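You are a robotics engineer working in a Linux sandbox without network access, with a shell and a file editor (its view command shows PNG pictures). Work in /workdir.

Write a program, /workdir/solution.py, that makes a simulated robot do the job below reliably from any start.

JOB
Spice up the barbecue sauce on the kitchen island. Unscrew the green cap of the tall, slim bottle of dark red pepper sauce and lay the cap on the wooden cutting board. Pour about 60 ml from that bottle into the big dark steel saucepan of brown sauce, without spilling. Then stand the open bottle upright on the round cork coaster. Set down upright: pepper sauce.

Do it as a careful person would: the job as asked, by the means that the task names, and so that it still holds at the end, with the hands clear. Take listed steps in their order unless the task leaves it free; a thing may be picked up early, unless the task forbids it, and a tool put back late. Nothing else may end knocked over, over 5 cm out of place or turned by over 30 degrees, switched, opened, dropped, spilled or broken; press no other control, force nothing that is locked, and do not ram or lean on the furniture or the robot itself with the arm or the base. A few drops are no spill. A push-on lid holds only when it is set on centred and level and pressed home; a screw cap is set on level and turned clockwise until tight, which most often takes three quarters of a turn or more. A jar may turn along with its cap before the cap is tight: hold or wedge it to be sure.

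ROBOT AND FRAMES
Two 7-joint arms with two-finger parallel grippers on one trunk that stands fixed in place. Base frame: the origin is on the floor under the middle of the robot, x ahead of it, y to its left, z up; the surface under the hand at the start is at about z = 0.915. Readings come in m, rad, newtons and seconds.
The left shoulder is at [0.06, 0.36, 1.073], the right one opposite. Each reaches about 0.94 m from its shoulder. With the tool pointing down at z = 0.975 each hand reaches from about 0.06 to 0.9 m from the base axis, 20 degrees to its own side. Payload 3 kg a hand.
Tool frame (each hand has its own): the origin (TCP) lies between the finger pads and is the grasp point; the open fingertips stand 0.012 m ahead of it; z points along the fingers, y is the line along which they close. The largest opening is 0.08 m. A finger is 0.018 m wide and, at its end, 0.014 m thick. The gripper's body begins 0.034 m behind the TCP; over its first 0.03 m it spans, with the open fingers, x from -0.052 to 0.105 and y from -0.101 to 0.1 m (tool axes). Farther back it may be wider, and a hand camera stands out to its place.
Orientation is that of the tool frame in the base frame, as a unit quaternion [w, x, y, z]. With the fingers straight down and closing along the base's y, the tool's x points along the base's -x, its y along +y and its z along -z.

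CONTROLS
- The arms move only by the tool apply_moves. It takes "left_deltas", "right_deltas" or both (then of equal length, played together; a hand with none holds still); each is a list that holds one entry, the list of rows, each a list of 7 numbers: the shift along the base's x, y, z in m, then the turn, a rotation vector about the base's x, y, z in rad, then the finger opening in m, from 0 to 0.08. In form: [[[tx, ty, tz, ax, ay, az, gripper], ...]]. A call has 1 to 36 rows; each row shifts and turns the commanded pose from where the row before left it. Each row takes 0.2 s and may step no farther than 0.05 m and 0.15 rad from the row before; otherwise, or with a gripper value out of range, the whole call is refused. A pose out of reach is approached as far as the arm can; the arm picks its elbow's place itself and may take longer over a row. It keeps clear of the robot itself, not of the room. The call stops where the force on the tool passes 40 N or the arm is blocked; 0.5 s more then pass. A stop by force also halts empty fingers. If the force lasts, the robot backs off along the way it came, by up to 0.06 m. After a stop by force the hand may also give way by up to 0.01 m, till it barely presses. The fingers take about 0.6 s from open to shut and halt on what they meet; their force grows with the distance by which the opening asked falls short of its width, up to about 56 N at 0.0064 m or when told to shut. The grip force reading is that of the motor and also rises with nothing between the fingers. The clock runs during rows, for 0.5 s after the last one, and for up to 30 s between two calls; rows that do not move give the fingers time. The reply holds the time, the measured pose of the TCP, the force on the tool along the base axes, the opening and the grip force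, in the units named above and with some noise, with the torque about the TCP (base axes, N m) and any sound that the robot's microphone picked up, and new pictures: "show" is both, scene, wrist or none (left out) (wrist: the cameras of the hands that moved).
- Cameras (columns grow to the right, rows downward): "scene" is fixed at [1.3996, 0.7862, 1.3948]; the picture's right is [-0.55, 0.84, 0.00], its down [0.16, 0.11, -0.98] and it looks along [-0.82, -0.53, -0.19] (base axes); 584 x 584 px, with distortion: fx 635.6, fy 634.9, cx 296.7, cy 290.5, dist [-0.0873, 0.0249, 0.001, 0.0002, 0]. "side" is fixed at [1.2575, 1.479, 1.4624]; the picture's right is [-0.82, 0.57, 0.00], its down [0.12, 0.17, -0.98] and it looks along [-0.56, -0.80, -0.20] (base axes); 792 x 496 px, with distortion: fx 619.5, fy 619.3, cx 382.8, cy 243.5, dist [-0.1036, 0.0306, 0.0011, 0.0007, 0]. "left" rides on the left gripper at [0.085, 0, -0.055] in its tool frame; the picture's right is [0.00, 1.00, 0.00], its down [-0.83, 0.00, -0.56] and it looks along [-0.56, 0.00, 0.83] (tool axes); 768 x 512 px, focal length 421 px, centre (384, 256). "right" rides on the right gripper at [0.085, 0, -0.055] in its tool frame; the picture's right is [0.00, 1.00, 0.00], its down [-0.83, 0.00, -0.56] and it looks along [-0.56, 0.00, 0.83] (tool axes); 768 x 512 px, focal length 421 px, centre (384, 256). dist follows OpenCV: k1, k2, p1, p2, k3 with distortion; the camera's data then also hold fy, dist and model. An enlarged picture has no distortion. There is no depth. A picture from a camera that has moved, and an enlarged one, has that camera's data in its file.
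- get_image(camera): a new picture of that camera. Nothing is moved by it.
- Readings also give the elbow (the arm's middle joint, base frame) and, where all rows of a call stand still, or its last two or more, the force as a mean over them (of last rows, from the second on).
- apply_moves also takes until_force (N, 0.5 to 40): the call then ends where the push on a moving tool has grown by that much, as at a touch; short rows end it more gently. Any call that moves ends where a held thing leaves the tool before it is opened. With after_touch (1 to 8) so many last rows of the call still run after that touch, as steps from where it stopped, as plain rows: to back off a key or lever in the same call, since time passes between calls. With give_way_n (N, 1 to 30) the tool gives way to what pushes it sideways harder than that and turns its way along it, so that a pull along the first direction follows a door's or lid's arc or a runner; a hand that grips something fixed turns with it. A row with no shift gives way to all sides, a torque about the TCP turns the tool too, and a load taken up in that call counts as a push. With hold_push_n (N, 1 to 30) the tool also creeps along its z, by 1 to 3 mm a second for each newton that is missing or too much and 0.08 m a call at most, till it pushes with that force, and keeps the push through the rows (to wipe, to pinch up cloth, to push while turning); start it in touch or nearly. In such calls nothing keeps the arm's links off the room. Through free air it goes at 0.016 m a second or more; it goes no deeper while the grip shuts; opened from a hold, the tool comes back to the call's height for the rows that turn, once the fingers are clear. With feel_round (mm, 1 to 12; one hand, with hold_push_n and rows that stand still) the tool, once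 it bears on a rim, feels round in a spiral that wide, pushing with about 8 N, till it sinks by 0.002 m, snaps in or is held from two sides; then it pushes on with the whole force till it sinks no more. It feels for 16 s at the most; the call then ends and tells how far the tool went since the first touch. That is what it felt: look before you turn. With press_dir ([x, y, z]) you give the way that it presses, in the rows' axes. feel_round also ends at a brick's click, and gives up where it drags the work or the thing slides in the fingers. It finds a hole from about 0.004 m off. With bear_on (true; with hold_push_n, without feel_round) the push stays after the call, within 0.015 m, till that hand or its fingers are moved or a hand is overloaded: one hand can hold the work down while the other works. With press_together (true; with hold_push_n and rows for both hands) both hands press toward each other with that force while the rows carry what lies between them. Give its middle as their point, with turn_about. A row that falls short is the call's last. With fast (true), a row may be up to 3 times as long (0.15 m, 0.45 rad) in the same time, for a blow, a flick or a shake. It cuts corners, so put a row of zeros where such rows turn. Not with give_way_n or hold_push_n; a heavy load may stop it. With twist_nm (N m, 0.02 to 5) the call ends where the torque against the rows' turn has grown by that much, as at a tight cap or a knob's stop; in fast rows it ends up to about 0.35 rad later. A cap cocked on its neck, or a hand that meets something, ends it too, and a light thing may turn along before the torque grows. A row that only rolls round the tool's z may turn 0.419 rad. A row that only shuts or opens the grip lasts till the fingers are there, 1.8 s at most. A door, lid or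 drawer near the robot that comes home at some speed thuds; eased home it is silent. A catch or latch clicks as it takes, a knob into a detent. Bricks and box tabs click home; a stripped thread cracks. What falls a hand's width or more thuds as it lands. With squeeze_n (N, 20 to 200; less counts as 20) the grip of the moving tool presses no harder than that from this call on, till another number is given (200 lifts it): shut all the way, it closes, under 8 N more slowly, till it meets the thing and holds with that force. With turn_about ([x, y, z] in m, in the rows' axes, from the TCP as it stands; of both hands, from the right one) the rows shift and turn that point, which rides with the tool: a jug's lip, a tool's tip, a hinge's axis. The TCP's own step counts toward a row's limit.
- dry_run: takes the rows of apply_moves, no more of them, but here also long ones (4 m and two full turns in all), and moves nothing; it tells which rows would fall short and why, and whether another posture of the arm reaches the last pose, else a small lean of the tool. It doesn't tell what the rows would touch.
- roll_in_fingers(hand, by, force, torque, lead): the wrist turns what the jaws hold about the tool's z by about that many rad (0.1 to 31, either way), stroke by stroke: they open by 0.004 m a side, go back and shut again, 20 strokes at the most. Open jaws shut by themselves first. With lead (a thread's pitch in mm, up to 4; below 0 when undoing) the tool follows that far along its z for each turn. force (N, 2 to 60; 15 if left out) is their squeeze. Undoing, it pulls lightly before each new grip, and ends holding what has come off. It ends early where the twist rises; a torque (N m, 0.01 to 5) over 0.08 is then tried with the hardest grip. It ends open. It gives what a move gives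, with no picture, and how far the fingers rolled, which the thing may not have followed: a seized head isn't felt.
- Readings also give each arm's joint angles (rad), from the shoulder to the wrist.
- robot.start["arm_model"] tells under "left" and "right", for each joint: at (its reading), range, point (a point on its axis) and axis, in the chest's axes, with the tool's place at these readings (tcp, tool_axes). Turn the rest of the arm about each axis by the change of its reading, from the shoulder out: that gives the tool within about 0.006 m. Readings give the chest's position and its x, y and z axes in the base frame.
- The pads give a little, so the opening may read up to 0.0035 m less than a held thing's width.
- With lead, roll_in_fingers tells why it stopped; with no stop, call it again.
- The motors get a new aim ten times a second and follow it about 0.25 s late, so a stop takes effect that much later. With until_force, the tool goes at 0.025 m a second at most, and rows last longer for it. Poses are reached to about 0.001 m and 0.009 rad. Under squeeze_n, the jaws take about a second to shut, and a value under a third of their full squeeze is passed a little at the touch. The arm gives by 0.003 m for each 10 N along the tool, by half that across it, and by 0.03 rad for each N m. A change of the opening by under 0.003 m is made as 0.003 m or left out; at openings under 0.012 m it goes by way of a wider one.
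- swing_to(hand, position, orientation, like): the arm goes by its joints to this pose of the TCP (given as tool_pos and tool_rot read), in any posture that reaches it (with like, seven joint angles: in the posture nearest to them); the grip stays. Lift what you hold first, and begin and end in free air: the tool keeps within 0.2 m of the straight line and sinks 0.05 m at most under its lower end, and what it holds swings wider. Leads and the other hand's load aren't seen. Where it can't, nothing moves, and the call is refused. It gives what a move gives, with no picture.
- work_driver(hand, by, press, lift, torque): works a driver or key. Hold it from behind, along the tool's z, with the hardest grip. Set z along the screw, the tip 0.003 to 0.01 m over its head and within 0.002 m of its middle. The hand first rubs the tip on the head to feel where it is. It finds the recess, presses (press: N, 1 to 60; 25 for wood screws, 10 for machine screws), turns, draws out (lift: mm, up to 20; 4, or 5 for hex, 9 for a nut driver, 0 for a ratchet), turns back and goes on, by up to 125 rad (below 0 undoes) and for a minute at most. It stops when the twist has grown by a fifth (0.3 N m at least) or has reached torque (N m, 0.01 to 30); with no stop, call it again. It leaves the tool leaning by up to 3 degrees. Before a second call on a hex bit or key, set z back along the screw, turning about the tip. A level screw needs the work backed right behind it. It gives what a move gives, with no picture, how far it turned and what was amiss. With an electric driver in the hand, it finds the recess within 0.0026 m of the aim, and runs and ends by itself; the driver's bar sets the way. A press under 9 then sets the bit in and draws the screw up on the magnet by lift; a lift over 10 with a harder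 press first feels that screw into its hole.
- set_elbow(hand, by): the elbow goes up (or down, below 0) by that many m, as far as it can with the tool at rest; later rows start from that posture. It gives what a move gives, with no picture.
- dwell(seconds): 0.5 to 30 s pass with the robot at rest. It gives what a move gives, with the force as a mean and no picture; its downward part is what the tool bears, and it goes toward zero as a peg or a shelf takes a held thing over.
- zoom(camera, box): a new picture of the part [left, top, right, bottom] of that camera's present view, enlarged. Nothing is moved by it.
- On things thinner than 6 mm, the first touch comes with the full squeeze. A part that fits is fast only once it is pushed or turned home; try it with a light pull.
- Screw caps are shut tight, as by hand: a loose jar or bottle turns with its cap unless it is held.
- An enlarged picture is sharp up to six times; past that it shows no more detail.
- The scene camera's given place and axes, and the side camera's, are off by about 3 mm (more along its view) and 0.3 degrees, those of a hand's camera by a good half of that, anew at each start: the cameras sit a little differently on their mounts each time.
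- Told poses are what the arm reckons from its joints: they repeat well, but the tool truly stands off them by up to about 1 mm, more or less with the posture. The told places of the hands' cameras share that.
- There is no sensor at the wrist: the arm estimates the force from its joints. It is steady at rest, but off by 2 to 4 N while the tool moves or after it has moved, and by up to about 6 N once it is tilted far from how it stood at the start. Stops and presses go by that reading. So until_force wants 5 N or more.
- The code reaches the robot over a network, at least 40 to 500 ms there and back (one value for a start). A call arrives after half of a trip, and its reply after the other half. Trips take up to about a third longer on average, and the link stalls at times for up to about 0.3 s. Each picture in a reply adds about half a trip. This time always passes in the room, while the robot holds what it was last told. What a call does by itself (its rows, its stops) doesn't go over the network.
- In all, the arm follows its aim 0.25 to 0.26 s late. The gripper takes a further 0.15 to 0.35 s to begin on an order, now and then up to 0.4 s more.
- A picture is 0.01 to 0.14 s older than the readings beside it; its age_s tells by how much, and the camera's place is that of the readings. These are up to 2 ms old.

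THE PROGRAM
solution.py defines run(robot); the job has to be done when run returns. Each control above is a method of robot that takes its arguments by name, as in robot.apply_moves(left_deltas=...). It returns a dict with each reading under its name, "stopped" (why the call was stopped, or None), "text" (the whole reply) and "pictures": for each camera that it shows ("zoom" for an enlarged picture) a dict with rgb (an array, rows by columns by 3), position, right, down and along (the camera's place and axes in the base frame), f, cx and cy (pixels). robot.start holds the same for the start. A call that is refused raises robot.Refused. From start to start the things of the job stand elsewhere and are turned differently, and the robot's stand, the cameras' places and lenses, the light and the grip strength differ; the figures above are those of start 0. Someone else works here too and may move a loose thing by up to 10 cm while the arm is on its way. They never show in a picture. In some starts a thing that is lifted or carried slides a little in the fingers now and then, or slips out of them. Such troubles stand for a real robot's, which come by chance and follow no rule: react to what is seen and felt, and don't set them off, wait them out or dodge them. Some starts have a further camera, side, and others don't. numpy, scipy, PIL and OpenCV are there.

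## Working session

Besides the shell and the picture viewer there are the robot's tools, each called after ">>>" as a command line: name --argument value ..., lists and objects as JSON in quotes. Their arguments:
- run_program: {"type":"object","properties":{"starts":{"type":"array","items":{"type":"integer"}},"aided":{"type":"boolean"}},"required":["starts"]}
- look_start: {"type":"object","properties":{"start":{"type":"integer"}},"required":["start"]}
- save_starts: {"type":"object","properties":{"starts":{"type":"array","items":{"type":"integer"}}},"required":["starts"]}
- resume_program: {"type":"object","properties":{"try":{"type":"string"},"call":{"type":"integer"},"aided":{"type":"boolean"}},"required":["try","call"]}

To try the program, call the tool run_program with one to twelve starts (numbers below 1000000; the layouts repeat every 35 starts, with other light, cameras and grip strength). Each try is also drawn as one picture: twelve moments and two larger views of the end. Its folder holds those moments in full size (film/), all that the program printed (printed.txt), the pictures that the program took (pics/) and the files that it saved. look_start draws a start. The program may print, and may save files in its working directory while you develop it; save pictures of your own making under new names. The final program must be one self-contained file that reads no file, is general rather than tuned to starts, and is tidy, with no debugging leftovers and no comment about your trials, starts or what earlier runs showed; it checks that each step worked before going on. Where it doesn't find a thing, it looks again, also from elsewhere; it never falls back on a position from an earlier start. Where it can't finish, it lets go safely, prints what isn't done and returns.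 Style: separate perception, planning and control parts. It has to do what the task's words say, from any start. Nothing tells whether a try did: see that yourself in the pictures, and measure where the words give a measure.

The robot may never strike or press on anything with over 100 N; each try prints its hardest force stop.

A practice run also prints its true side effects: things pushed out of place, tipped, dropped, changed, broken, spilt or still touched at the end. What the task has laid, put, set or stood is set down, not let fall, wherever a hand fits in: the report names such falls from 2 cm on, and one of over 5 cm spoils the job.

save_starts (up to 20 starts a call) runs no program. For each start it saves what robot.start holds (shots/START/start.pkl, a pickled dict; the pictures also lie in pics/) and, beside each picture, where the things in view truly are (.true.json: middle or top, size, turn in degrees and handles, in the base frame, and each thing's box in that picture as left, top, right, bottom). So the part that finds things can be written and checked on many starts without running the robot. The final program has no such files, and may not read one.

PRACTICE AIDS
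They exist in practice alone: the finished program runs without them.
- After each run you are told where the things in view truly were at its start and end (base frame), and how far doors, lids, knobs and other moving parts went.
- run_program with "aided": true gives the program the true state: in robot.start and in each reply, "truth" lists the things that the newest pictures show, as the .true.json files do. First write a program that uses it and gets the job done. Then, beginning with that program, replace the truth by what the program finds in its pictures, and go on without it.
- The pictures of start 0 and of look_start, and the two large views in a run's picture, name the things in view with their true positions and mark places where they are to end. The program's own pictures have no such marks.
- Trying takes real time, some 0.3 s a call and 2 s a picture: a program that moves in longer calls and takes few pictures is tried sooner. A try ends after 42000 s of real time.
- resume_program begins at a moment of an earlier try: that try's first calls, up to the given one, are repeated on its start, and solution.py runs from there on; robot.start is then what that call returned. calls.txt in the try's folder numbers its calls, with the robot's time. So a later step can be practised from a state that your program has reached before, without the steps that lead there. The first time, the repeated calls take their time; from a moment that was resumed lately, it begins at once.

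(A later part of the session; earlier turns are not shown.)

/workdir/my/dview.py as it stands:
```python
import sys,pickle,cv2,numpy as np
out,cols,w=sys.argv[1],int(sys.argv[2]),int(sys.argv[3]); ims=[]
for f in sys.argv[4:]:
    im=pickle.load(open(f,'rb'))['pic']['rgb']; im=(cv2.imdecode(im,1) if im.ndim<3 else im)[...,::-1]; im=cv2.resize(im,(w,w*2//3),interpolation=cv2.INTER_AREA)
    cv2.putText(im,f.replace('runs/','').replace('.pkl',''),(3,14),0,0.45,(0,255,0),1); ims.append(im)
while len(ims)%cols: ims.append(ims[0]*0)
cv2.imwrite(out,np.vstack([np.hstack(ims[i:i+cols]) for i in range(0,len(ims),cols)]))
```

>>> run_program --starts '[8,13,14,15,16,17,18,19,20,21]' --aided true

```text
start 8: the program ran to its end; ended at 224 s after 91 calls; force stops 0; side effects: none; picture: runs/012_start8/film.png
truly, at the start (base frame, m): pepper sauce bottle middle [0.397, -0.108, 1.041], turned -155.0 degrees; wooden cutting board middle [0.588, 0.249, 0.926], turned 90.0 degrees; steel saucepan middle [0.503, 0.283, 1.011], turned -169.0 degrees; cork coaster middle [0.473, -0.354, 0.919], turned 84.0 degrees; lid middle [0.397, -0.108, 1.156], turned -155.0 degrees; lid middle [0.513, -0.087, 1.127], turned 94.0 degrees; wooden spoon middle [0.576, 0.093, 0.944], turned -157.0 degrees; banded bunch of collard greens middle [0.563, -0.589, 1.115], turned 90.0 degrees; tomato middle [0.691, 0.071, 0.97]; cookbook middle [0.638, -0.413, 1.052], turned 93.0 degrees; first chapters of the cookbook middle [0.646, -0.412, 1.046], turned to 0.0 degrees (shut 0.0, open 165.0); cookbook cover middle [0.651, -0.411, 1.047], turned to 0.0 degrees (shut 0.0, open 175.0); whiskey bottle middle [0.513, -0.087, 1.025], turned 94.0 degrees; glass measuring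 jug middle [0.561, -0.21, 0.978], turned 95.0 degrees
truly, at the end (base frame, m): pepper sauce bottle middle [0.471, -0.353, 1.049], turned 175.0 degrees; wooden cutting board middle [0.588, 0.249, 0.926], turned 90.0 degrees; steel saucepan middle [0.503, 0.283, 1.011], turned -169.0 degrees; cork coaster middle [0.473, -0.354, 0.919], turned 84.0 degrees; lid middle [0.513, -0.087, 1.127], turned 94.0 degrees; banded bunch of collard greens middle [0.563, -0.589, 1.115], turned 90.0 degrees; cookbook middle [0.638, -0.413, 1.052], turned 93.0 degrees; first chapters of the cookbook middle [0.646, -0.412, 1.046], turned to 0.0 degrees (shut 0.0, open 165.0); cookbook cover middle [0.651, -0.411, 1.047], turned to 0.0 degrees (shut 0.0, open 175.0); lid middle [0.476, 0.12, 0.952], turned 85.0 degrees; whiskey bottle middle [0.513, -0.087, 1.025], turned 94.0 degrees; glass measuring jug middle [0.561, -0.21, 0.978], turned 95.0 degrees; wooden spoon middle [0.576, 0.093, 0.944], turned -157.0 degrees; pig-shaped vase middle [0.537, -0.61, 1.03], turned 128.0 degrees; tomato middle [0.691, 0.071, 0.97]; honey dipper middle [0.728, -0.29, 0.962], turned 88.0 degrees
truly, parts that move: first chapters of the cookbook turns from 0 (shut) to 165 (open) degrees: 0 at the start, 0 to 0 on the way, 0 at the end; cookbook cover turns from 0 (shut) to 175 (open) degrees: 0 at the start, 0 to 0 on the way, 0 at the end
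Poured 68 ml.

start 13: the program ran to its end; ended at 198 s after 91 calls; force stops 0; side effects: none; picture: runs/012_start13/film.png
truly, at the start (base frame, m): pepper sauce bottle middle [0.305, -0.089, 1.041], turned 90.0 degrees; wooden cutting board middle [0.488, 0.249, 0.926], turned 90.0 degrees; steel saucepan middle [0.403, 0.283, 1.011], turned -169.0 degrees; cork coaster middle [0.355, -0.395, 0.919], turned 144.0 degrees; lid middle [0.305, -0.089, 1.156], turned 90.0 degrees; lid middle [0.413, -0.087, 1.127], turned 94.0 degrees; banded bunch of collard greens middle [0.463, -0.589, 1.115], turned 90.0 degrees; cookbook middle [0.538, -0.413, 1.052], turned 93.0 degrees; first chapters of the cookbook middle [0.546, -0.412, 1.046], turned to 0.0 degrees (shut 0.0, open 165.0); cookbook cover middle [0.551, -0.41, 1.047], turned to 0.0 degrees (shut 0.0, open 175.0); glass measuring jug middle [0.461, -0.21, 0.978], turned 95.0 degrees; whiskey bottle middle [0.413, -0.087, 1.025], turned 94.0 degrees; pig-shaped vase middle [0.437, -0.61, 1.03], turned 128.0 degrees
truly, at the end (base frame, m): pepper sauce bottle middle [0.365, -0.4, 1.049], turned 58.0 degrees; wooden cutting board middle [0.488, 0.249, 0.926], turned 90.0 degrees; steel saucepan middle [0.403, 0.283, 1.011], turned -169.0 degrees; cork coaster middle [0.355, -0.395, 0.919], turned 144.0 degrees; lid middle [0.413, -0.087, 1.127], turned 94.0 degrees; banded bunch of collard greens middle [0.463, -0.589, 1.115], turned 90.0 degrees; cookbook middle [0.538, -0.413, 1.052], turned 93.0 degrees; first chapters of the cookbook middle [0.546, -0.412, 1.046], turned to 0.0 degrees (shut 0.0, open 165.0); cookbook cover middle [0.551, -0.41, 1.047], turned to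 0.0 degrees (shut 0.0, open 175.0); lid middle [0.374, 0.115, 0.952], turned -32.0 degrees; wooden spoon middle [0.476, 0.093, 0.944], turned -157.0 degrees; whiskey bottle middle [0.413, -0.087, 1.025], turned 94.0 degrees; tomato middle [0.591, 0.071, 0.97]; pig-shaped vase middle [0.437, -0.61, 1.03], turned 128.0 degrees; glass measuring jug middle [0.461, -0.21, 0.978], turned 95.0 degrees; empty ramekin middle [0.582, -0.054, 0.941], turned 90.0 degrees
truly, parts that move: first chapters of the cookbook turns from 0 (shut) to 165 (open) degrees: 0 at the start, 0 to 0 on the way, 0 at the end; cookbook cover turns from 0 (shut) to 175 (open) degrees: 0 at the start, 0 to 0 on the way, 0 at the end
Poured 61 ml.

start 14: the program ran to its end; ended at 191 s after 97 calls; force stops 0; side effects: none; picture: runs/012_start14/film.png
truly, at the start (base frame, m): pepper sauce bottle middle [0.264, -0.182, 1.041], turned 104.0 degrees; wooden cutting board middle [0.438, 0.299, 0.926], turned 90.0 degrees; steel saucepan middle [0.353, 0.333, 1.011], turned -169.0 degrees; cork coaster middle [0.339, -0.333, 0.919], turned -16.0 degrees; lid middle [0.363, -0.037, 1.127], turned 94.0 degrees; banded bunch of collard greens middle [0.413, -0.539, 1.115], turned 90.0 degrees; lid middle [0.264, -0.182, 1.156], turned 104.0 degrees; whiskey bottle middle [0.363, -0.037, 1.025], turned 94.0 degrees; cookbook cover middle [0.501, -0.36, 1.047], turned to 0.0 degrees (shut 0.0, open 175.0); cookbook middle [0.488, -0.363, 1.052], turned 93.0 degrees; first chapters of the cookbook middle [0.496, -0.362, 1.046], turned to 0.0 degrees (shut 0.0, open 165.0); glass measuring jug middle [0.411, -0.16, 0.978], turned 95.0 degrees; tomato middle [0.541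, 0.121, 0.97]; wooden spoon middle [0.426, 0.143, 0.944], turned -157.0 degrees; empty ramekin middle [0.532, -0.004, 0.941], turned 90.0 degrees; pig-shaped vase middle [0.387, -0.56, 1.03], turned 128.0 degrees
truly, at the end (base frame, m): pepper sauce bottle middle [0.33, -0.328, 1.049], turned 69.0 degrees; wooden cutting board middle [0.438, 0.299, 0.926], turned 90.0 degrees; steel saucepan middle [0.353, 0.333, 1.011], turned -169.0 degrees; cork coaster middle [0.339, -0.333, 0.919], turned -16.0 degrees; lid middle [0.363, -0.037, 1.127], turned 94.0 degrees; banded bunch of collard greens middle [0.413, -0.539, 1.115], turned 90.0 degrees; cookbook middle [0.488, -0.363, 1.052], turned 93.0 degrees; first chapters of the cookbook middle [0.496, -0.362, 1.046], turned to 0.0 degrees (shut 0.0, open 165.0); cookbook cover middle [0.501, -0.36, 1.047], turned to 0.0 degrees (shut 0.0, open 175.0); whiskey bottle middle [0.363, -0.037, 1.025], turned 94.0 degrees; tomato middle [0.541, 0.121, 0.97]; pig-shaped vase middle [0.387, -0.56, 1.03], turned 128.0 degrees; wooden spoon middle [0.426, 0.143, 0.944], turned -157.0 degrees; glass measuring jug middle [0.411, -0.16, 0.978], turned 95.0 degrees; lid middle [0.328, 0.168, 0.952], turned -18.0 degrees; empty ramekin middle [0.532, -0.004, 0.941], turned 90.0 degrees
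truly, parts that move: cookbook cover turns from 0 (shut) to 175 (open) degrees: 0 at the start, 0 to 0 on the way, 0 at the end; first chapters of the cookbook turns from 0 (shut) to 165 (open) degrees: 0 at the start, 0 to 0 on the way, 0 at the end
Poured 56 ml.

start 15: the program ran to its end; ended at 217 s after 97 calls; force stops 0; side effects: none; picture: runs/012_start15/film.png
truly, at the start (base frame, m): pepper sauce bottle middle [0.246, -0.071, 1.041], turned 129.0 degrees; wooden cutting board middle [0.438, 0.299, 0.926], turned 90.0 degrees; steel saucepan middle [0.353, 0.333, 1.011], turned -169.0 degrees; cork coaster middle [0.319, -0.342, 0.919], turned -115.0 degrees; lid middle [0.363, -0.037, 1.127], turned 94.0 degrees; tomato middle [0.541, 0.121, 0.97]; banded bunch of collard greens middle [0.413, -0.539, 1.115], turned 90.0 degrees; cookbook cover middle [0.501, -0.361, 1.047], turned to 0.0 degrees (shut 0.0, open 175.0); first chapters of the cookbook middle [0.496, -0.362, 1.046], turned to 0.0 degrees (shut 0.0, open 165.0); cookbook middle [0.488, -0.363, 1.052], turned 93.0 degrees; lid middle [0.246, -0.071, 1.156], turned 129.0 degrees; empty ramekin middle [0.532, -0.004, 0.941], turned 90.0 degrees; wooden spoon middle [0.426, 0.143, 0.944], turned -157.0 degrees; empty ramekin middle [0.676, 0.065, 0.941], turned 90.0 degrees; whiskey bottle middle [0.363, -0.037, 1.025], turned 94.0 degrees; spice tin middle [0.665, -0.027, 0.938], turned 98.0 degrees
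truly, at the end (base frame, m): pepper sauce bottle middle [0.319, -0.341, 1.049], turned 86.0 degrees; wooden cutting board middle [0.438, 0.299, 0.926], turned 90.0 degrees; steel saucepan middle [0.353, 0.333, 1.011], turned -169.0 degrees; cork coaster middle [0.319, -0.342, 0.919], turned -115.0 degrees; lid middle [0.363, -0.037, 1.127], turned 94.0 degrees; banded bunch of collard greens middle [0.413, -0.539, 1.115], turned 90.0 degrees; cookbook middle [0.488, -0.363, 1.052], turned 93.0 degrees; first chapters of the cookbook middle [0.496, -0.362, 1.046], turned to 0.0 degrees (shut 0.0, open 165.0); cookbook cover middle [0.501, -0.361, 1.047], turned to 0.0 degrees (shut 0.0, open 175.0); whiskey bottle middle [0.363, -0.037, 1.025], turned 94.0 degrees; tomato middle [0.541, 0.121, 0.97]; wooden spoon middle [0.426, 0.143, 0.944], turned -157.0 degrees; lid middle [0.326, 0.166, 0.952], turned 8.0 degrees; pig-shaped vase middle [0.387, -0.56, 1.03], turned 128.0 degrees; glass measuring jug middle [0.411, -0.16, 0.978], turned 95.0 degrees; empty ramekin middle [0.532, -0.004, 0.941], turned 90.0 degrees
truly, parts that move: cookbook cover turns from 0 (shut) to 175 (open) degrees: 0 at the start, 0 to 0 on the way, 0 at the end; first chapters of the cookbook turns from 0 (shut) to 165 (open) degrees: 0 at the start, 0 to 0 on the way, 0 at the end
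Poured 57 ml.

start 16: the program ran to its end; ended at 53 s after 35 calls; force stops 0; side effects: pepper sauce is still touched; picture: runs/012_start16/film.png
truly, at the start (base frame, m): pepper sauce bottle middle [0.249, -0.046, 1.041], turned 146.0 degrees; wooden cutting board middle [0.438, 0.299, 0.926], turned 90.0 degrees; steel saucepan middle [0.353, 0.333, 1.011], turned -169.0 degrees; cork coaster middle [0.302, -0.345, 0.919], turned -95.0 degrees; lid middle [0.363, -0.037, 1.127], turned 94.0 degrees; cookbook cover middle [0.501, -0.361, 1.047], turned to 0.0 degrees (shut 0.0, open 175.0); lid middle [0.249, -0.046, 1.156], turned 146.0 degrees; first chapters of the cookbook middle [0.496, -0.362, 1.046], turned to 0.0 degrees (shut 0.0, open 165.0); cookbook middle [0.488, -0.363, 1.052], turned 93.0 degrees; glass measuring jug middle [0.411, -0.16, 0.978], turned 95.0 degrees; banded bunch of collard greens middle [0.413, -0.539, 1.115], turned 90.0 degrees; honey dipper middle [0.578, -0.24, 0.962], turned 88.0 degrees; whiskey bottle middle [0.363, -0.037, 1.025], turned 94.0 degrees; salt ramekin middle [0.552, -0.133, 0.941], turned 90.0 degrees; honey ramekin middle [0.608, -0.245, 0.941], turned 90.0 degrees; tomato middle [0.541, 0.121, 0.97]
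truly, at the end (base frame, m): pepper sauce bottle middle [0.381, -0.051, 1.296], turned 147.0 degrees; wooden cutting board middle [0.438, 0.299, 0.926], turned 90.0 degrees; steel saucepan middle [0.353, 0.333, 1.011], turned -169.0 degrees; cork coaster middle [0.302, -0.345, 0.919], turned -95.0 degrees; lid middle [0.38, -0.05, 1.411], turned 147.0 degrees; lid middle [0.363, -0.037, 1.127], turned 94.0 degrees; whiskey bottle middle [0.363, -0.037, 1.025], turned 94.0 degrees; glass measuring jug middle [0.411, -0.16, 0.978], turned 95.0 degrees; empty ramekin middle [0.532, -0.004, 0.941], turned 90.0 degrees; wooden spoon middle [0.426, 0.143, 0.944], turned -157.0 degrees; tomato middle [0.541, 0.121, 0.97]; salt ramekin middle [0.552, -0.133, 0.941], turned 90.0 degrees; cookbook middle [0.488, -0.363, 1.052], turned 93.0 degrees; cookbook cover middle [0.501, -0.361, 1.047], turned to 0.0 degrees (shut 0.0, open 175.0); first chapters of the cookbook middle [0.496, -0.362, 1.046], turned to 0.0 degrees (shut 0.0, open 165.0); honey dipper middle [0.578, -0.24, 0.962], turned 88.0 degrees
truly, parts that move: cookbook cover turns from 0 (shut) to 175 (open) degrees: 0 at the start, 0 to 0 on the way, 0 at the end; first chapters of the cookbook turns from 0 (shut) to 165 (open) degrees: 0 at the start, 0 to 0 on the way, 0 at the end
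Not finished: the sauce's level couldn't be read

start 17: the program ran to its end; ended at 63 s after 35 calls; force stops 0; side effects: pepper sauce is still touched; picture: runs/012_start17/film.png
truly, at the start (base frame, m): pepper sauce bottle middle [0.267, -0.206, 1.041], turned -98.0 degrees; wooden cutting board middle [0.438, 0.299, 0.926], turned 90.0 degrees; steel saucepan middle [0.353, 0.333, 1.011], turned -169.0 degrees; cork coaster middle [0.311, -0.347, 0.919], turned 124.0 degrees; banded bunch of collard greens middle [0.413, -0.539, 1.115], turned 90.0 degrees; lid middle [0.363, -0.037, 1.127], turned 94.0 degrees; lid middle [0.267, -0.206, 1.156], turned -98.0 degrees; cookbook middle [0.488, -0.363, 1.052], turned 93.0 degrees; first chapters of the cookbook middle [0.496, -0.362, 1.046], turned to 0.0 degrees (shut 0.0, open 165.0); cookbook cover middle [0.501, -0.36, 1.047], turned to 0.0 degrees (shut 0.0, open 175.0); pig-shaped vase middle [0.387, -0.56, 1.03], turned 128.0 degrees; whiskey bottle middle [0.363, -0.037, 1.025], turned 94.0 degrees; tomato middle [0.541, 0.121, 0.97]; glass measuring jug middle [0.411, -0.16, 0.978], turned 95.0 degrees; wooden spoon middle [0.426, 0.143, 0.944], turned -157.0 degrees; empty ramekin middle [0.532, -0.004, 0.941], turned 90.0 degrees
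truly, at the end (base frame, m): pepper sauce bottle middle [0.381, -0.051, 1.296], turned -99.0 degrees; wooden cutting board middle [0.438, 0.299, 0.926], turned 90.0 degrees; steel saucepan middle [0.353, 0.333, 1.011], turned -169.0 degrees; cork coaster middle [0.311, -0.347, 0.919], turned 124.0 degrees; lid middle [0.381, -0.05, 1.411], turned -99.0 degrees; lid middle [0.363, -0.037, 1.127], turned 94.0 degrees; whiskey bottle middle [0.363, -0.037, 1.025], turned 94.0 degrees; glass measuring jug middle [0.411, -0.16, 0.978], turned 95.0 degrees; empty ramekin middle [0.532, -0.004, 0.941], turned 90.0 degrees; wooden spoon middle [0.426, 0.143, 0.944], turned -157.0 degrees; tomato middle [0.541, 0.121, 0.97]; salt ramekin middle [0.552, -0.132, 0.941], turned 90.0 degrees; cookbook middle [0.488, -0.363, 1.052], turned 93.0 degrees; cookbook cover middle [0.501, -0.36, 1.047], turned to 0.0 degrees (shut 0.0, open 175.0); first chapters of the cookbook middle [0.496, -0.362, 1.046], turned to 0.0 degrees (shut 0.0, open 165.0); honey dipper middle [0.578, -0.239, 0.962], turned 88.0 degrees
truly, parts that move: first chapters of the cookbook turns from 0 (shut) to 165 (open) degrees: 0 at the start, 0 to 0 on the way, 0 at the end; cookbook cover turns from 0 (shut) to 175 (open) degrees: 0 at the start, 0 to 0 on the way, 0 at the end
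Not finished: the sauce's level couldn't be read

start 18: the program ran to its end; ended at 201 s after 88 calls; force stops 0; side effects: pepper sauce is still touched; picture: runs/012_start18/film.png
truly, at the start (base frame, m): pepper sauce bottle middle [0.257, -0.138, 1.041], turned -1.0 degrees; wooden cutting board middle [0.438, 0.299, 0.926], turned 90.0 degrees; steel saucepan middle [0.353, 0.333, 1.011], turned -169.0 degrees; cork coaster middle [0.267, -0.311, 0.919], turned 71.0 degrees; banded bunch of collard greens middle [0.413, -0.539, 1.115], turned 90.0 degrees; cookbook cover middle [0.501, -0.36, 1.047], turned to 0.0 degrees (shut 0.0, open 175.0); first chapters of the cookbook middle [0.496, -0.362, 1.046], turned to 0.0 degrees (shut 0.0, open 165.0); cookbook middle [0.488, -0.363, 1.052], turned 93.0 degrees; lid middle [0.363, -0.037, 1.127], turned 94.0 degrees; lid middle [0.257, -0.138, 1.156], turned -1.0 degrees; pig-shaped vase middle [0.387, -0.56, 1.03], turned 128.0 degrees; tomato middle [0.541, 0.121, 0.97]; honey dipper middle [0.578, -0.239, 0.962], turned 88.0 degrees; glass measuring jug middle [0.411, -0.16, 0.978], turned 95.0 degrees; whiskey bottle middle [0.363, -0.037, 1.025], turned 94.0 degrees; honey ramekin middle [0.609, -0.244, 0.941], turned 90.0 degrees
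truly, at the end (base frame, m): pepper sauce bottle middle [0.269, -0.091, 1.3], turned -55.0 degrees; wooden cutting board middle [0.438, 0.299, 0.926], turned 90.0 degrees; steel saucepan middle [0.353, 0.333, 1.011], turned -169.0 degrees; cork coaster middle [0.267, -0.311, 0.919], turned 71.0 degrees; lid middle [0.363, -0.037, 1.127], turned 94.0 degrees; whiskey bottle middle [0.363, -0.037, 1.025], turned 94.0 degrees; tomato middle [0.541, 0.121, 0.97]; wooden spoon middle [0.426, 0.143, 0.944], turned -157.0 degrees; lid middle [0.329, 0.166, 0.952], turned -121.0 degrees; empty ramekin middle [0.532, -0.004, 0.941], turned 90.0 degrees; glass measuring jug middle [0.411, -0.16, 0.978], turned 95.0 degrees; empty ramekin middle [0.676, 0.065, 0.941], turned 90.0 degrees; salt ramekin middle [0.552, -0.132, 0.941], turned 90.0 degrees; spice tin middle [0.665, -0.027, 0.938], turned 98.0 degrees
truly, parts that move: cookbook cover turns from 0 (shut) to 175 (open) degrees: 0 at the start, 0 to 0 on the way, 0 at the end; first chapters of the cookbook turns from 0 (shut) to 165 (open) degrees: 0 at the start, 0 to 0 on the way, 0 at the end
Poured 59 ml.
Not finished: the coaster wasn't found

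start 19: the program ran to its end; ended at 269 s after 143 calls; force stops 0; side effects: pepper sauce is still touched; picture: runs/012_start19/film.png
truly, at the start (base frame, m): pepper sauce bottle middle [0.305, -0.039, 1.041], turned 90.0 degrees; wooden cutting board middle [0.488, 0.299, 0.926], turned 90.0 degrees; steel saucepan middle [0.403, 0.333, 1.011], turned -169.0 degrees; cork coaster middle [0.318, -0.297, 0.919], turned -1.0 degrees; lid middle [0.305, -0.039, 1.156], turned 90.0 degrees; lid middle [0.413, -0.037, 1.127], turned 94.0 degrees; banded bunch of collard greens middle [0.463, -0.539, 1.115], turned 90.0 degrees; cookbook middle [0.538, -0.363, 1.052], turned 93.0 degrees; first chapters of the cookbook middle [0.546, -0.362, 1.046], turned to 0.0 degrees (shut 0.0, open 165.0); cookbook cover middle [0.551, -0.361, 1.047], turned to 0.0 degrees (shut 0.0, open 175.0); glass measuring jug middle [0.461, -0.16, 0.978], turned 95.0 degrees; whiskey bottle middle [0.413, -0.037, 1.025], turned 94.0 degrees
truly, at the end (base frame, m): pepper sauce bottle middle [0.314, -0.291, 1.297], turned 46.0 degrees; wooden cutting board middle [0.488, 0.299, 0.926], turned 90.0 degrees; steel saucepan middle [0.403, 0.333, 1.011], turned -169.0 degrees; cork coaster middle [0.318, -0.297, 0.919], turned -1.0 degrees; lid middle [0.413, -0.037, 1.127], turned 94.0 degrees; whiskey bottle middle [0.413, -0.037, 1.025], turned 94.0 degrees; lid middle [0.377, 0.167, 0.952], turned -33.0 degrees; wooden spoon middle [0.476, 0.143, 0.944], turned -157.0 degrees; tomato middle [0.591, 0.121, 0.97]; banded bunch of collard greens middle [0.463, -0.539, 1.115], turned 90.0 degrees; empty ramekin middle [0.582, -0.004, 0.941], turned 90.0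 degrees; glass measuring jug middle [0.461, -0.16, 0.978], turned 95.0 degrees; cookbook middle [0.538, -0.363, 1.052], turned 93.0 degrees; first chapters of the cookbook middle [0.546, -0.362, 1.046], turned to 0.0 degrees (shut 0.0, open 165.0); cookbook cover middle [0.551, -0.361, 1.047], turned to 0.0 degrees (shut 0.0, open 175.0); salt ramekin middle [0.602, -0.133, 0.941], turned 90.0 degrees
truly, parts that move: first chapters of the cookbook turns from 0 (shut) to 165 (open) degrees: 0 at the start, 0 to 0 on the way, 0 at the end; cookbook cover turns from 0 (shut) to 175 (open) degrees: 0 at the start, 0 to 0 on the way, 0 at the end
Poured 59 ml.
Not finished: the bottle couldn't be stood on the coaster

start 20: the program ran to its end; ended at 199 s after 97 calls; force stops 0; side effects: none; picture: runs/012_start20/film.png
truly, at the start (base frame, m): pepper sauce bottle middle [0.248, -0.162, 1.041], turned -6.0 degrees; wooden cutting board middle [0.438, 0.299, 0.926], turned 90.0 degrees; steel saucepan middle [0.353, 0.333, 1.011], turned -169.0 degrees; cork coaster middle [0.277, -0.33, 0.919], turned -42.0 degrees; banded bunch of collard greens middle [0.413, -0.539, 1.115], turned 90.0 degrees; lid middle [0.363, -0.037, 1.127], turned 94.0 degrees; lid middle [0.248, -0.162, 1.156], turned -6.0 degrees; cookbook middle [0.488, -0.363, 1.052], turned 93.0 degrees; cookbook cover middle [0.501, -0.36, 1.047], turned to 0.0 degrees (shut 0.0, open 175.0); first chapters of the cookbook middle [0.496, -0.362, 1.046], turned to 0.0 degrees (shut 0.0, open 165.0); pig-shaped vase middle [0.387, -0.56, 1.03], turned 128.0 degrees; whiskey bottle middle [0.363, -0.037, 1.025], turned 94.0 degrees
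truly, at the end (base frame, m): pepper sauce bottle middle [0.275, -0.332, 1.049], turned -60.0 degrees; wooden cutting board middle [0.438, 0.299, 0.926], turned 90.0 degrees; steel saucepan middle [0.353, 0.333, 1.011], turned -169.0 degrees; cork coaster middle [0.277, -0.33, 0.919], turned -42.0 degrees; lid middle [0.363, -0.037, 1.127], turned 94.0 degrees; banded bunch of collard greens middle [0.413, -0.539, 1.115], turned 90.0 degrees; cookbook middle [0.488, -0.363, 1.052], turned 93.0 degrees; whiskey bottle middle [0.363, -0.037, 1.025], turned 94.0 degrees; first chapters of the cookbook middle [0.496, -0.362, 1.046], turned to 0.0 degrees (shut 0.0, open 165.0); tomato middle [0.541, 0.121, 0.97]; cookbook cover middle [0.501, -0.36, 1.047], turned to 0.0 degrees (shut 0.0, open 175.0); wooden spoon middle [0.426, 0.143, 0.944], turned -157.0 degrees; lid middle [0.326, 0.163, 0.952], turned -124.0 degrees; empty ramekin middle [0.532, -0.004, 0.941], turned 90.0 degrees; pig-shaped vase middle [0.387, -0.56, 1.03], turned 128.0 degrees; glass measuring jug middle [0.411, -0.16, 0.978], turned 95.0 degrees
truly, parts that move: cookbook cover turns from 0 (shut) to 175 (open) degrees: 0 at the start, 0 to 0 on the way, 0 at the end; first chapters of the cookbook turns from 0 (shut) to 165 (open) degrees: 0 at the start, 0 to 0 on the way, 0 at the end
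Poured 64 ml.

start 21: the program ran to its end; ended at 209 s after 101 calls; force stops 0; side effects: none; picture: runs/012_start21/film.png
truly, at the start (base frame, m): pepper sauce bottle middle [0.253, 0.056, 1.041], turned 168.0 degrees; wooden cutting board middle [0.438, 0.349, 0.926], turned 90.0 degrees; steel saucepan middle [0.353, 0.383, 1.011], turned -169.0 degrees; cork coaster middle [0.331, -0.296, 0.919], turned -133.0 degrees; lid middle [0.363, 0.013, 1.127], turned 94.0 degrees; lid middle [0.253, 0.056, 1.156], turned 168.0 degrees; whiskey bottle middle [0.363, 0.013, 1.025], turned 94.0 degrees; glass measuring jug middle [0.411, -0.11, 0.978], turned 95.0 degrees; teaspoon middle [0.641, 0.357, 0.955], turned -124.0 degrees; cookbook middle [0.488, -0.313, 1.052], turned 93.0 degrees; cookbook cover middle [0.501, -0.311, 1.047], turned to 0.0 degrees (shut 0.0, open 175.0); first chapters of the cookbook middle [0.496, -0.312, 1.046], turned to 0.0 degrees (shut 0.0, open 165.0); tomato middle [0.541, 0.171, 0.97]; mustard ramekin middle [0.656, 0.377, 0.941], turned 90.0 degrees
truly, at the end (base frame, m): pepper sauce bottle middle [0.331, -0.295, 1.049], turned 130.0 degrees; wooden cutting board middle [0.438, 0.349, 0.926], turned 90.0 degrees; steel saucepan middle [0.353, 0.383, 1.011], turned -169.0 degrees; cork coaster middle [0.331, -0.296, 0.919], turned -134.0 degrees; lid middle [0.363, 0.013, 1.127], turned 94.0 degrees; banded bunch of collard greens middle [0.413, -0.489, 1.115], turned 90.0 degrees; cookbook middle [0.488, -0.313, 1.052], turned 93.0 degrees; first chapters of the cookbook middle [0.496, -0.312, 1.046], turned to 0.0 degrees (shut 0.0, open 165.0); cookbook cover middle [0.501, -0.311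, 1.047], turned to 0.0 degrees (shut 0.0, open 175.0); whiskey bottle middle [0.363, 0.013, 1.025], turned 94.0 degrees; tomato middle [0.541, 0.171, 0.97]; pig-shaped vase middle [0.387, -0.51, 1.03], turned 128.0 degrees; wooden spoon middle [0.426, 0.193, 0.944], turned -157.0 degrees; empty ramekin middle [0.532, 0.046, 0.941], turned 90.0 degrees; lid middle [0.326, 0.218, 0.952], turned 47.0 degrees; glass measuring jug middle [0.411, -0.11, 0.978], turned 95.0 degrees
truly, parts that move: cookbook cover turns from 0 (shut) to 175 (open) degrees: 0 at the start, 0 to 0 on the way, 0 at the end; first chapters of the cookbook turns from 0 (shut) to 165 (open) degrees: 0 at the start, 0 to 0 on the way, 0 at the end
Poured 65 ml.
```

```bash
cd /workdir; python my/rep.py 'runs/012*'; grep -h "find_s" runs/012_start1[67]/log.txt; grep -A30 "stand_bottle" runs/012_start19/log.txt | cut -c1-250 | head -24; python my/dview.py my/t.png 3 520 runs/012_start1[67]/d_{09,10}* runs/012_start18/d_*stand* $(ls runs/012_start19/d_*stand* | head -4)
```

```text
012_start8 V0 350 ['24/36', '43/36'] None [] maxtilt 2.0 ['END bottle-coaster [ -2.   1. 130.] tilt 0 cap-board [-112. -129.   26.] tilt 0']    Poured 68 ml.
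012_start13 V0 362 ['20/36', '42/40'] None ['25:green'] maxtilt 3.0 ['END bottle-coaster [ 10.  -5. 130.] tilt 0 cap-board [-114. -134.   26.] tilt 0']    Poured 61 ml.
012_start14 V0 349 ['30/36', '26/30'] None ['26:coaster', '27:coaster', '28:coaster'] maxtilt 2.0 ['END bottle-coaster [ -9.   5. 130.] tilt 0 cap-board [-110. -131.   26.] tilt 0']    Poured 56 ml.
012_start15 V0 300 ['46/36', '11/14'] None ['26:coaster', '27:coaster', '28:coaster'] maxtilt 0.0 ['END bottle-coaster [  0.   1. 130.] tilt 0 cap-board [-112. -133.   26.] tilt 0']    Poured 57 ml.
012_start16 V0 0 [] None ['8:green'] maxtilt 0.0 ['END bottle-coaster [ 79. 294. 377.] tilt 0 cap-board [ -58. -349.  485.] tilt 0']    Not finished: the sauce's level couldn't be read
012_start17 V0 0 [] None [] maxtilt 1.0 ['END bottle-coaster [ 70. 296. 377.] tilt 0 cap-board [ -57. -349.  485.] tilt 0']    Not finished: the sauce's level couldn't be read
012_start18 V0 265 ['42/36', '17/18'] None ['26:coaster', '27:coaster', '28:coaster', '29:coaster'] maxtilt 1.0 ['END bottle-coaster [  2. 220. 381.] tilt 0 cap-board [-109. -133.   26.] tilt 0']    Poured 59 ml.
Not finished: the coaster wasn't found
012_start19 V0 319 ['37/36', '18/23', '4/5'] None ['8:green', '28:green', '29:coaster', '30:coaster', '31:coaster', '33:coaster_under_bottle', '34:coaster', '35:coaster', '36:coaster', '38:coaster_under_bottle', '39:coaster', '40:coaster', '41:coaster', '43:coaster_under_bottle', '44:coaster', '45:coaster', '46:coaster', '48:coaster_under_bottle', '49:coaster', '50:coaster', '51:coaster', '53:coaster_under_bottle'] maxtilt 2.0 ['END bottle-coaster [ -4.   6. 378.] tilt 2 cap-board [-111. -132.   26.] tilt 0']    Poured 59 ml.
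Not finished: the bottle couldn't be stood on the coaster
012_start20 V0 332 ['39/36', '25/21'] None ['26:coaster', '27:coaster', '28:coaster'] maxtilt 1.0 ['END bottle-coaster [ -2.  -2. 130.] tilt 0 cap-board [-112. -136.   26.] tilt 0']    Poured 64 ml.
012_start21 V0 345 ['35/36', '30/25'] None ['8:green', '28:coaster', '29:coaster', '30:coaster'] maxtilt 0.0 ['END bottle-coaster [  0.   1. 130.] tilt 0 cap-board [-112. -131.   26.] tilt 0']    Poured 65 ml.
       find_sleeve -> Fit(values=array([ 0.3957, -0.0083,  1.3347]), support=0.6)
       find_sleeve -> Fit(values=array([ 0.3877, -0.0308,  1.3225]), support=0.37777777777777777)
       find_sauce_surface -> Fit(values=array([ 0.3876, -0.0312,  1.3057]), support=0.0)
       find_sleeve -> Fit(values=array([ 0.3876, -0.0303,  1.3225]), support=0.45555555555555555)
       find_sauce_surface -> Fit(values=array([ 0.3877, -0.0305,  1.3082]), support=0.0)
       find_sleeve -> Fit(values=array([ 0.3878, -0.0315,  1.3222]), support=0.37777777777777777)
       find_sauce_surface -> Fit(values=array([ 0.3883, -0.0313,  1.3093]), support=0.0)
       find_sleeve -> Fit(values=array([ 0.3932, -0.0071,  1.3354]), support=0.5888888888888889)
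       find_sleeve -> Fit(values=array([ 0.3863, -0.0298,  1.3249]), support=0.5222222222222223)
       find_sauce_surface -> Fit(values=array([ 0.3864, -0.0298,  1.3084]), support=0.0)
       find_sleeve -> Fit(values=array([ 0.3861, -0.0307,  1.3245]), support=0.4666666666666667)
       find_sauce_surface -> Fit(values=array([ 0.3862, -0.0307,  1.305 ]), support=0.0)
       find_sleeve -> Fit(values=array([ 0.3856, -0.0311,  1.3245]), support=0.4222222222222222)
       find_sauce_surface -> Fit(values=array([ 0.3857, -0.0311,  1.3065]), support=0.0)
#86  182.7 stand_bottle.lower_onto_coaster apply r p[0.2965, -0.1671, 1.3997] q[0.08, -0.64, 0.31, 1.75, 0.2, 2.0, 1.14] F[1.1, -0.3, 1.8] w0.029 g53.9 
   #87 pic29 right stand_bottle.lower_onto_coaster bottle [0.295, -0.165, 1.298] tilt 2 inhand [  3.   1. 102.] cap [161. 306. 446.] t0
       find_coaster -> None
#88  184.3 stand_bottle.lower_onto_coaster apply r p[0.2366, -0.1173, 1.3993] q[0.1, -0.7, 0.4, 1.75, 0.29, 2.04, 1.27] F[1.6, -0.4, 0.4] w0.029 g54.7 
   #89 pic30 right stand_bottle.lower_onto_coaster bottle [0.234, -0.116, 1.297] tilt 2 inhand [  3.  -0. 102.] cap [ 83. 308. 446.] t0
       find_coaster -> None
#90  186.8 stand_bottle.lower_onto_coaster apply r p[0.2161, -0.2566, 1.3998] q[0.14, -0.9, 0.14, 1.9, 0.13, 2.13, 1.02] F[1.2, 2.2, 1.5] w0.029 g54.2 
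   #91 pic31 right stand_bottle.lower_onto_coaster bottle [0.215, -0.256, 1.297] tilt 2 inhand [  1.  -0. 103.] cap [159. 425. 447.] t0
       find_coaster -> None
#92  190.0 stand_bottle.lower_onto_coaster apply r p[0.3164, -0.0762, 1.3994] q[0.06, -0.45, 0.5, 1.58, 0.22, 1.96, 1.32] F[0.8, 0.3, 2.1] w0.029 g54.2 
   #93 pic32 right stand_bottle.lower_onto_coaster bottle [0.315, -0.075, 1.297] tilt 2 inhand [  2.   0. 102.] cap [115. 223. 447.] t0
       find_coaster -> [ 0.3168 -0.2956  0.923 ]
#94  195.3 stand_bottle.lower_onto_coaster apply r p[0.3164, -0.2953, 1.19] q[0.05, -0.96, 0.12, 2.54, 0.1, 1.56, 0.84] F[0.4, -0.4, 2.6] w0.029 g53.3 
   #95 pic33 right stand_bottle.lower_onto_coaster bottle [0.315, -0.294, 1.088] tilt 2 inhand [  2.   0. 102.] cap [259. 388. 237.] t0
       find_coaster_under_bottle -> None
#96  198.3 stand_bottle apply r p[0.3165, -0.2962, 1.399] q[0.02, -0.7, 0.1, 1.82, 0.07, 2.01, 0.85] F[-0.6, 0.8, -2.3] w0.029 g54.2 
#97  200.3 stand_bottle.lower_onto_coaster apply r p[0.2968, -0.1656, 1.3997] q[0.05, -0.64, 0.32, 1.74, 0.21, 2.0, 1.13] F[-0.8, -0.1, -0.8] w0.029 g53.7 
   #98 pic34 right stand_bottle.lower_onto_coaster bottle [0.294, -0.163, 1.298] tilt 2 inhand [  4.   0. 102.] cap [160. 304. 447.] t0
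       find_coaster -> None
#99  201.9 stand_bottle.lower_onto_coaster apply r p[0.236, -0.1161, 1.4001] q[0.08, -0.71, 0.41, 1.74, 0.3, 2.04, 1.26] F[0.1, 0.7, -1.6] w0.029 g54.7 
   #100 pic35 right stand_bottle.lower_onto_coaster bottle [0.234, -0.114, 1.298] tilt 2 inhand [  3.   0. 102.] cap [ 81. 307. 447.] t0
       find_coaster -> None
#101  204.4 stand_bottle.lower_onto_coaster apply r p[0.2159, -0.2554, 1.3998] q[0.12, -0.9, 0.15, 1.9, 0.14, 2.13, 1.01] F[0.2, 0.5, -1.2] w0.029 g54.3 
   #102 pic36 right stand_bottle.lower_onto_coaster bottle [0.214, -0.254, 1.298] tilt 2 inhand [  2.  -0. 102.] cap [156. 424. 448.] t0
```

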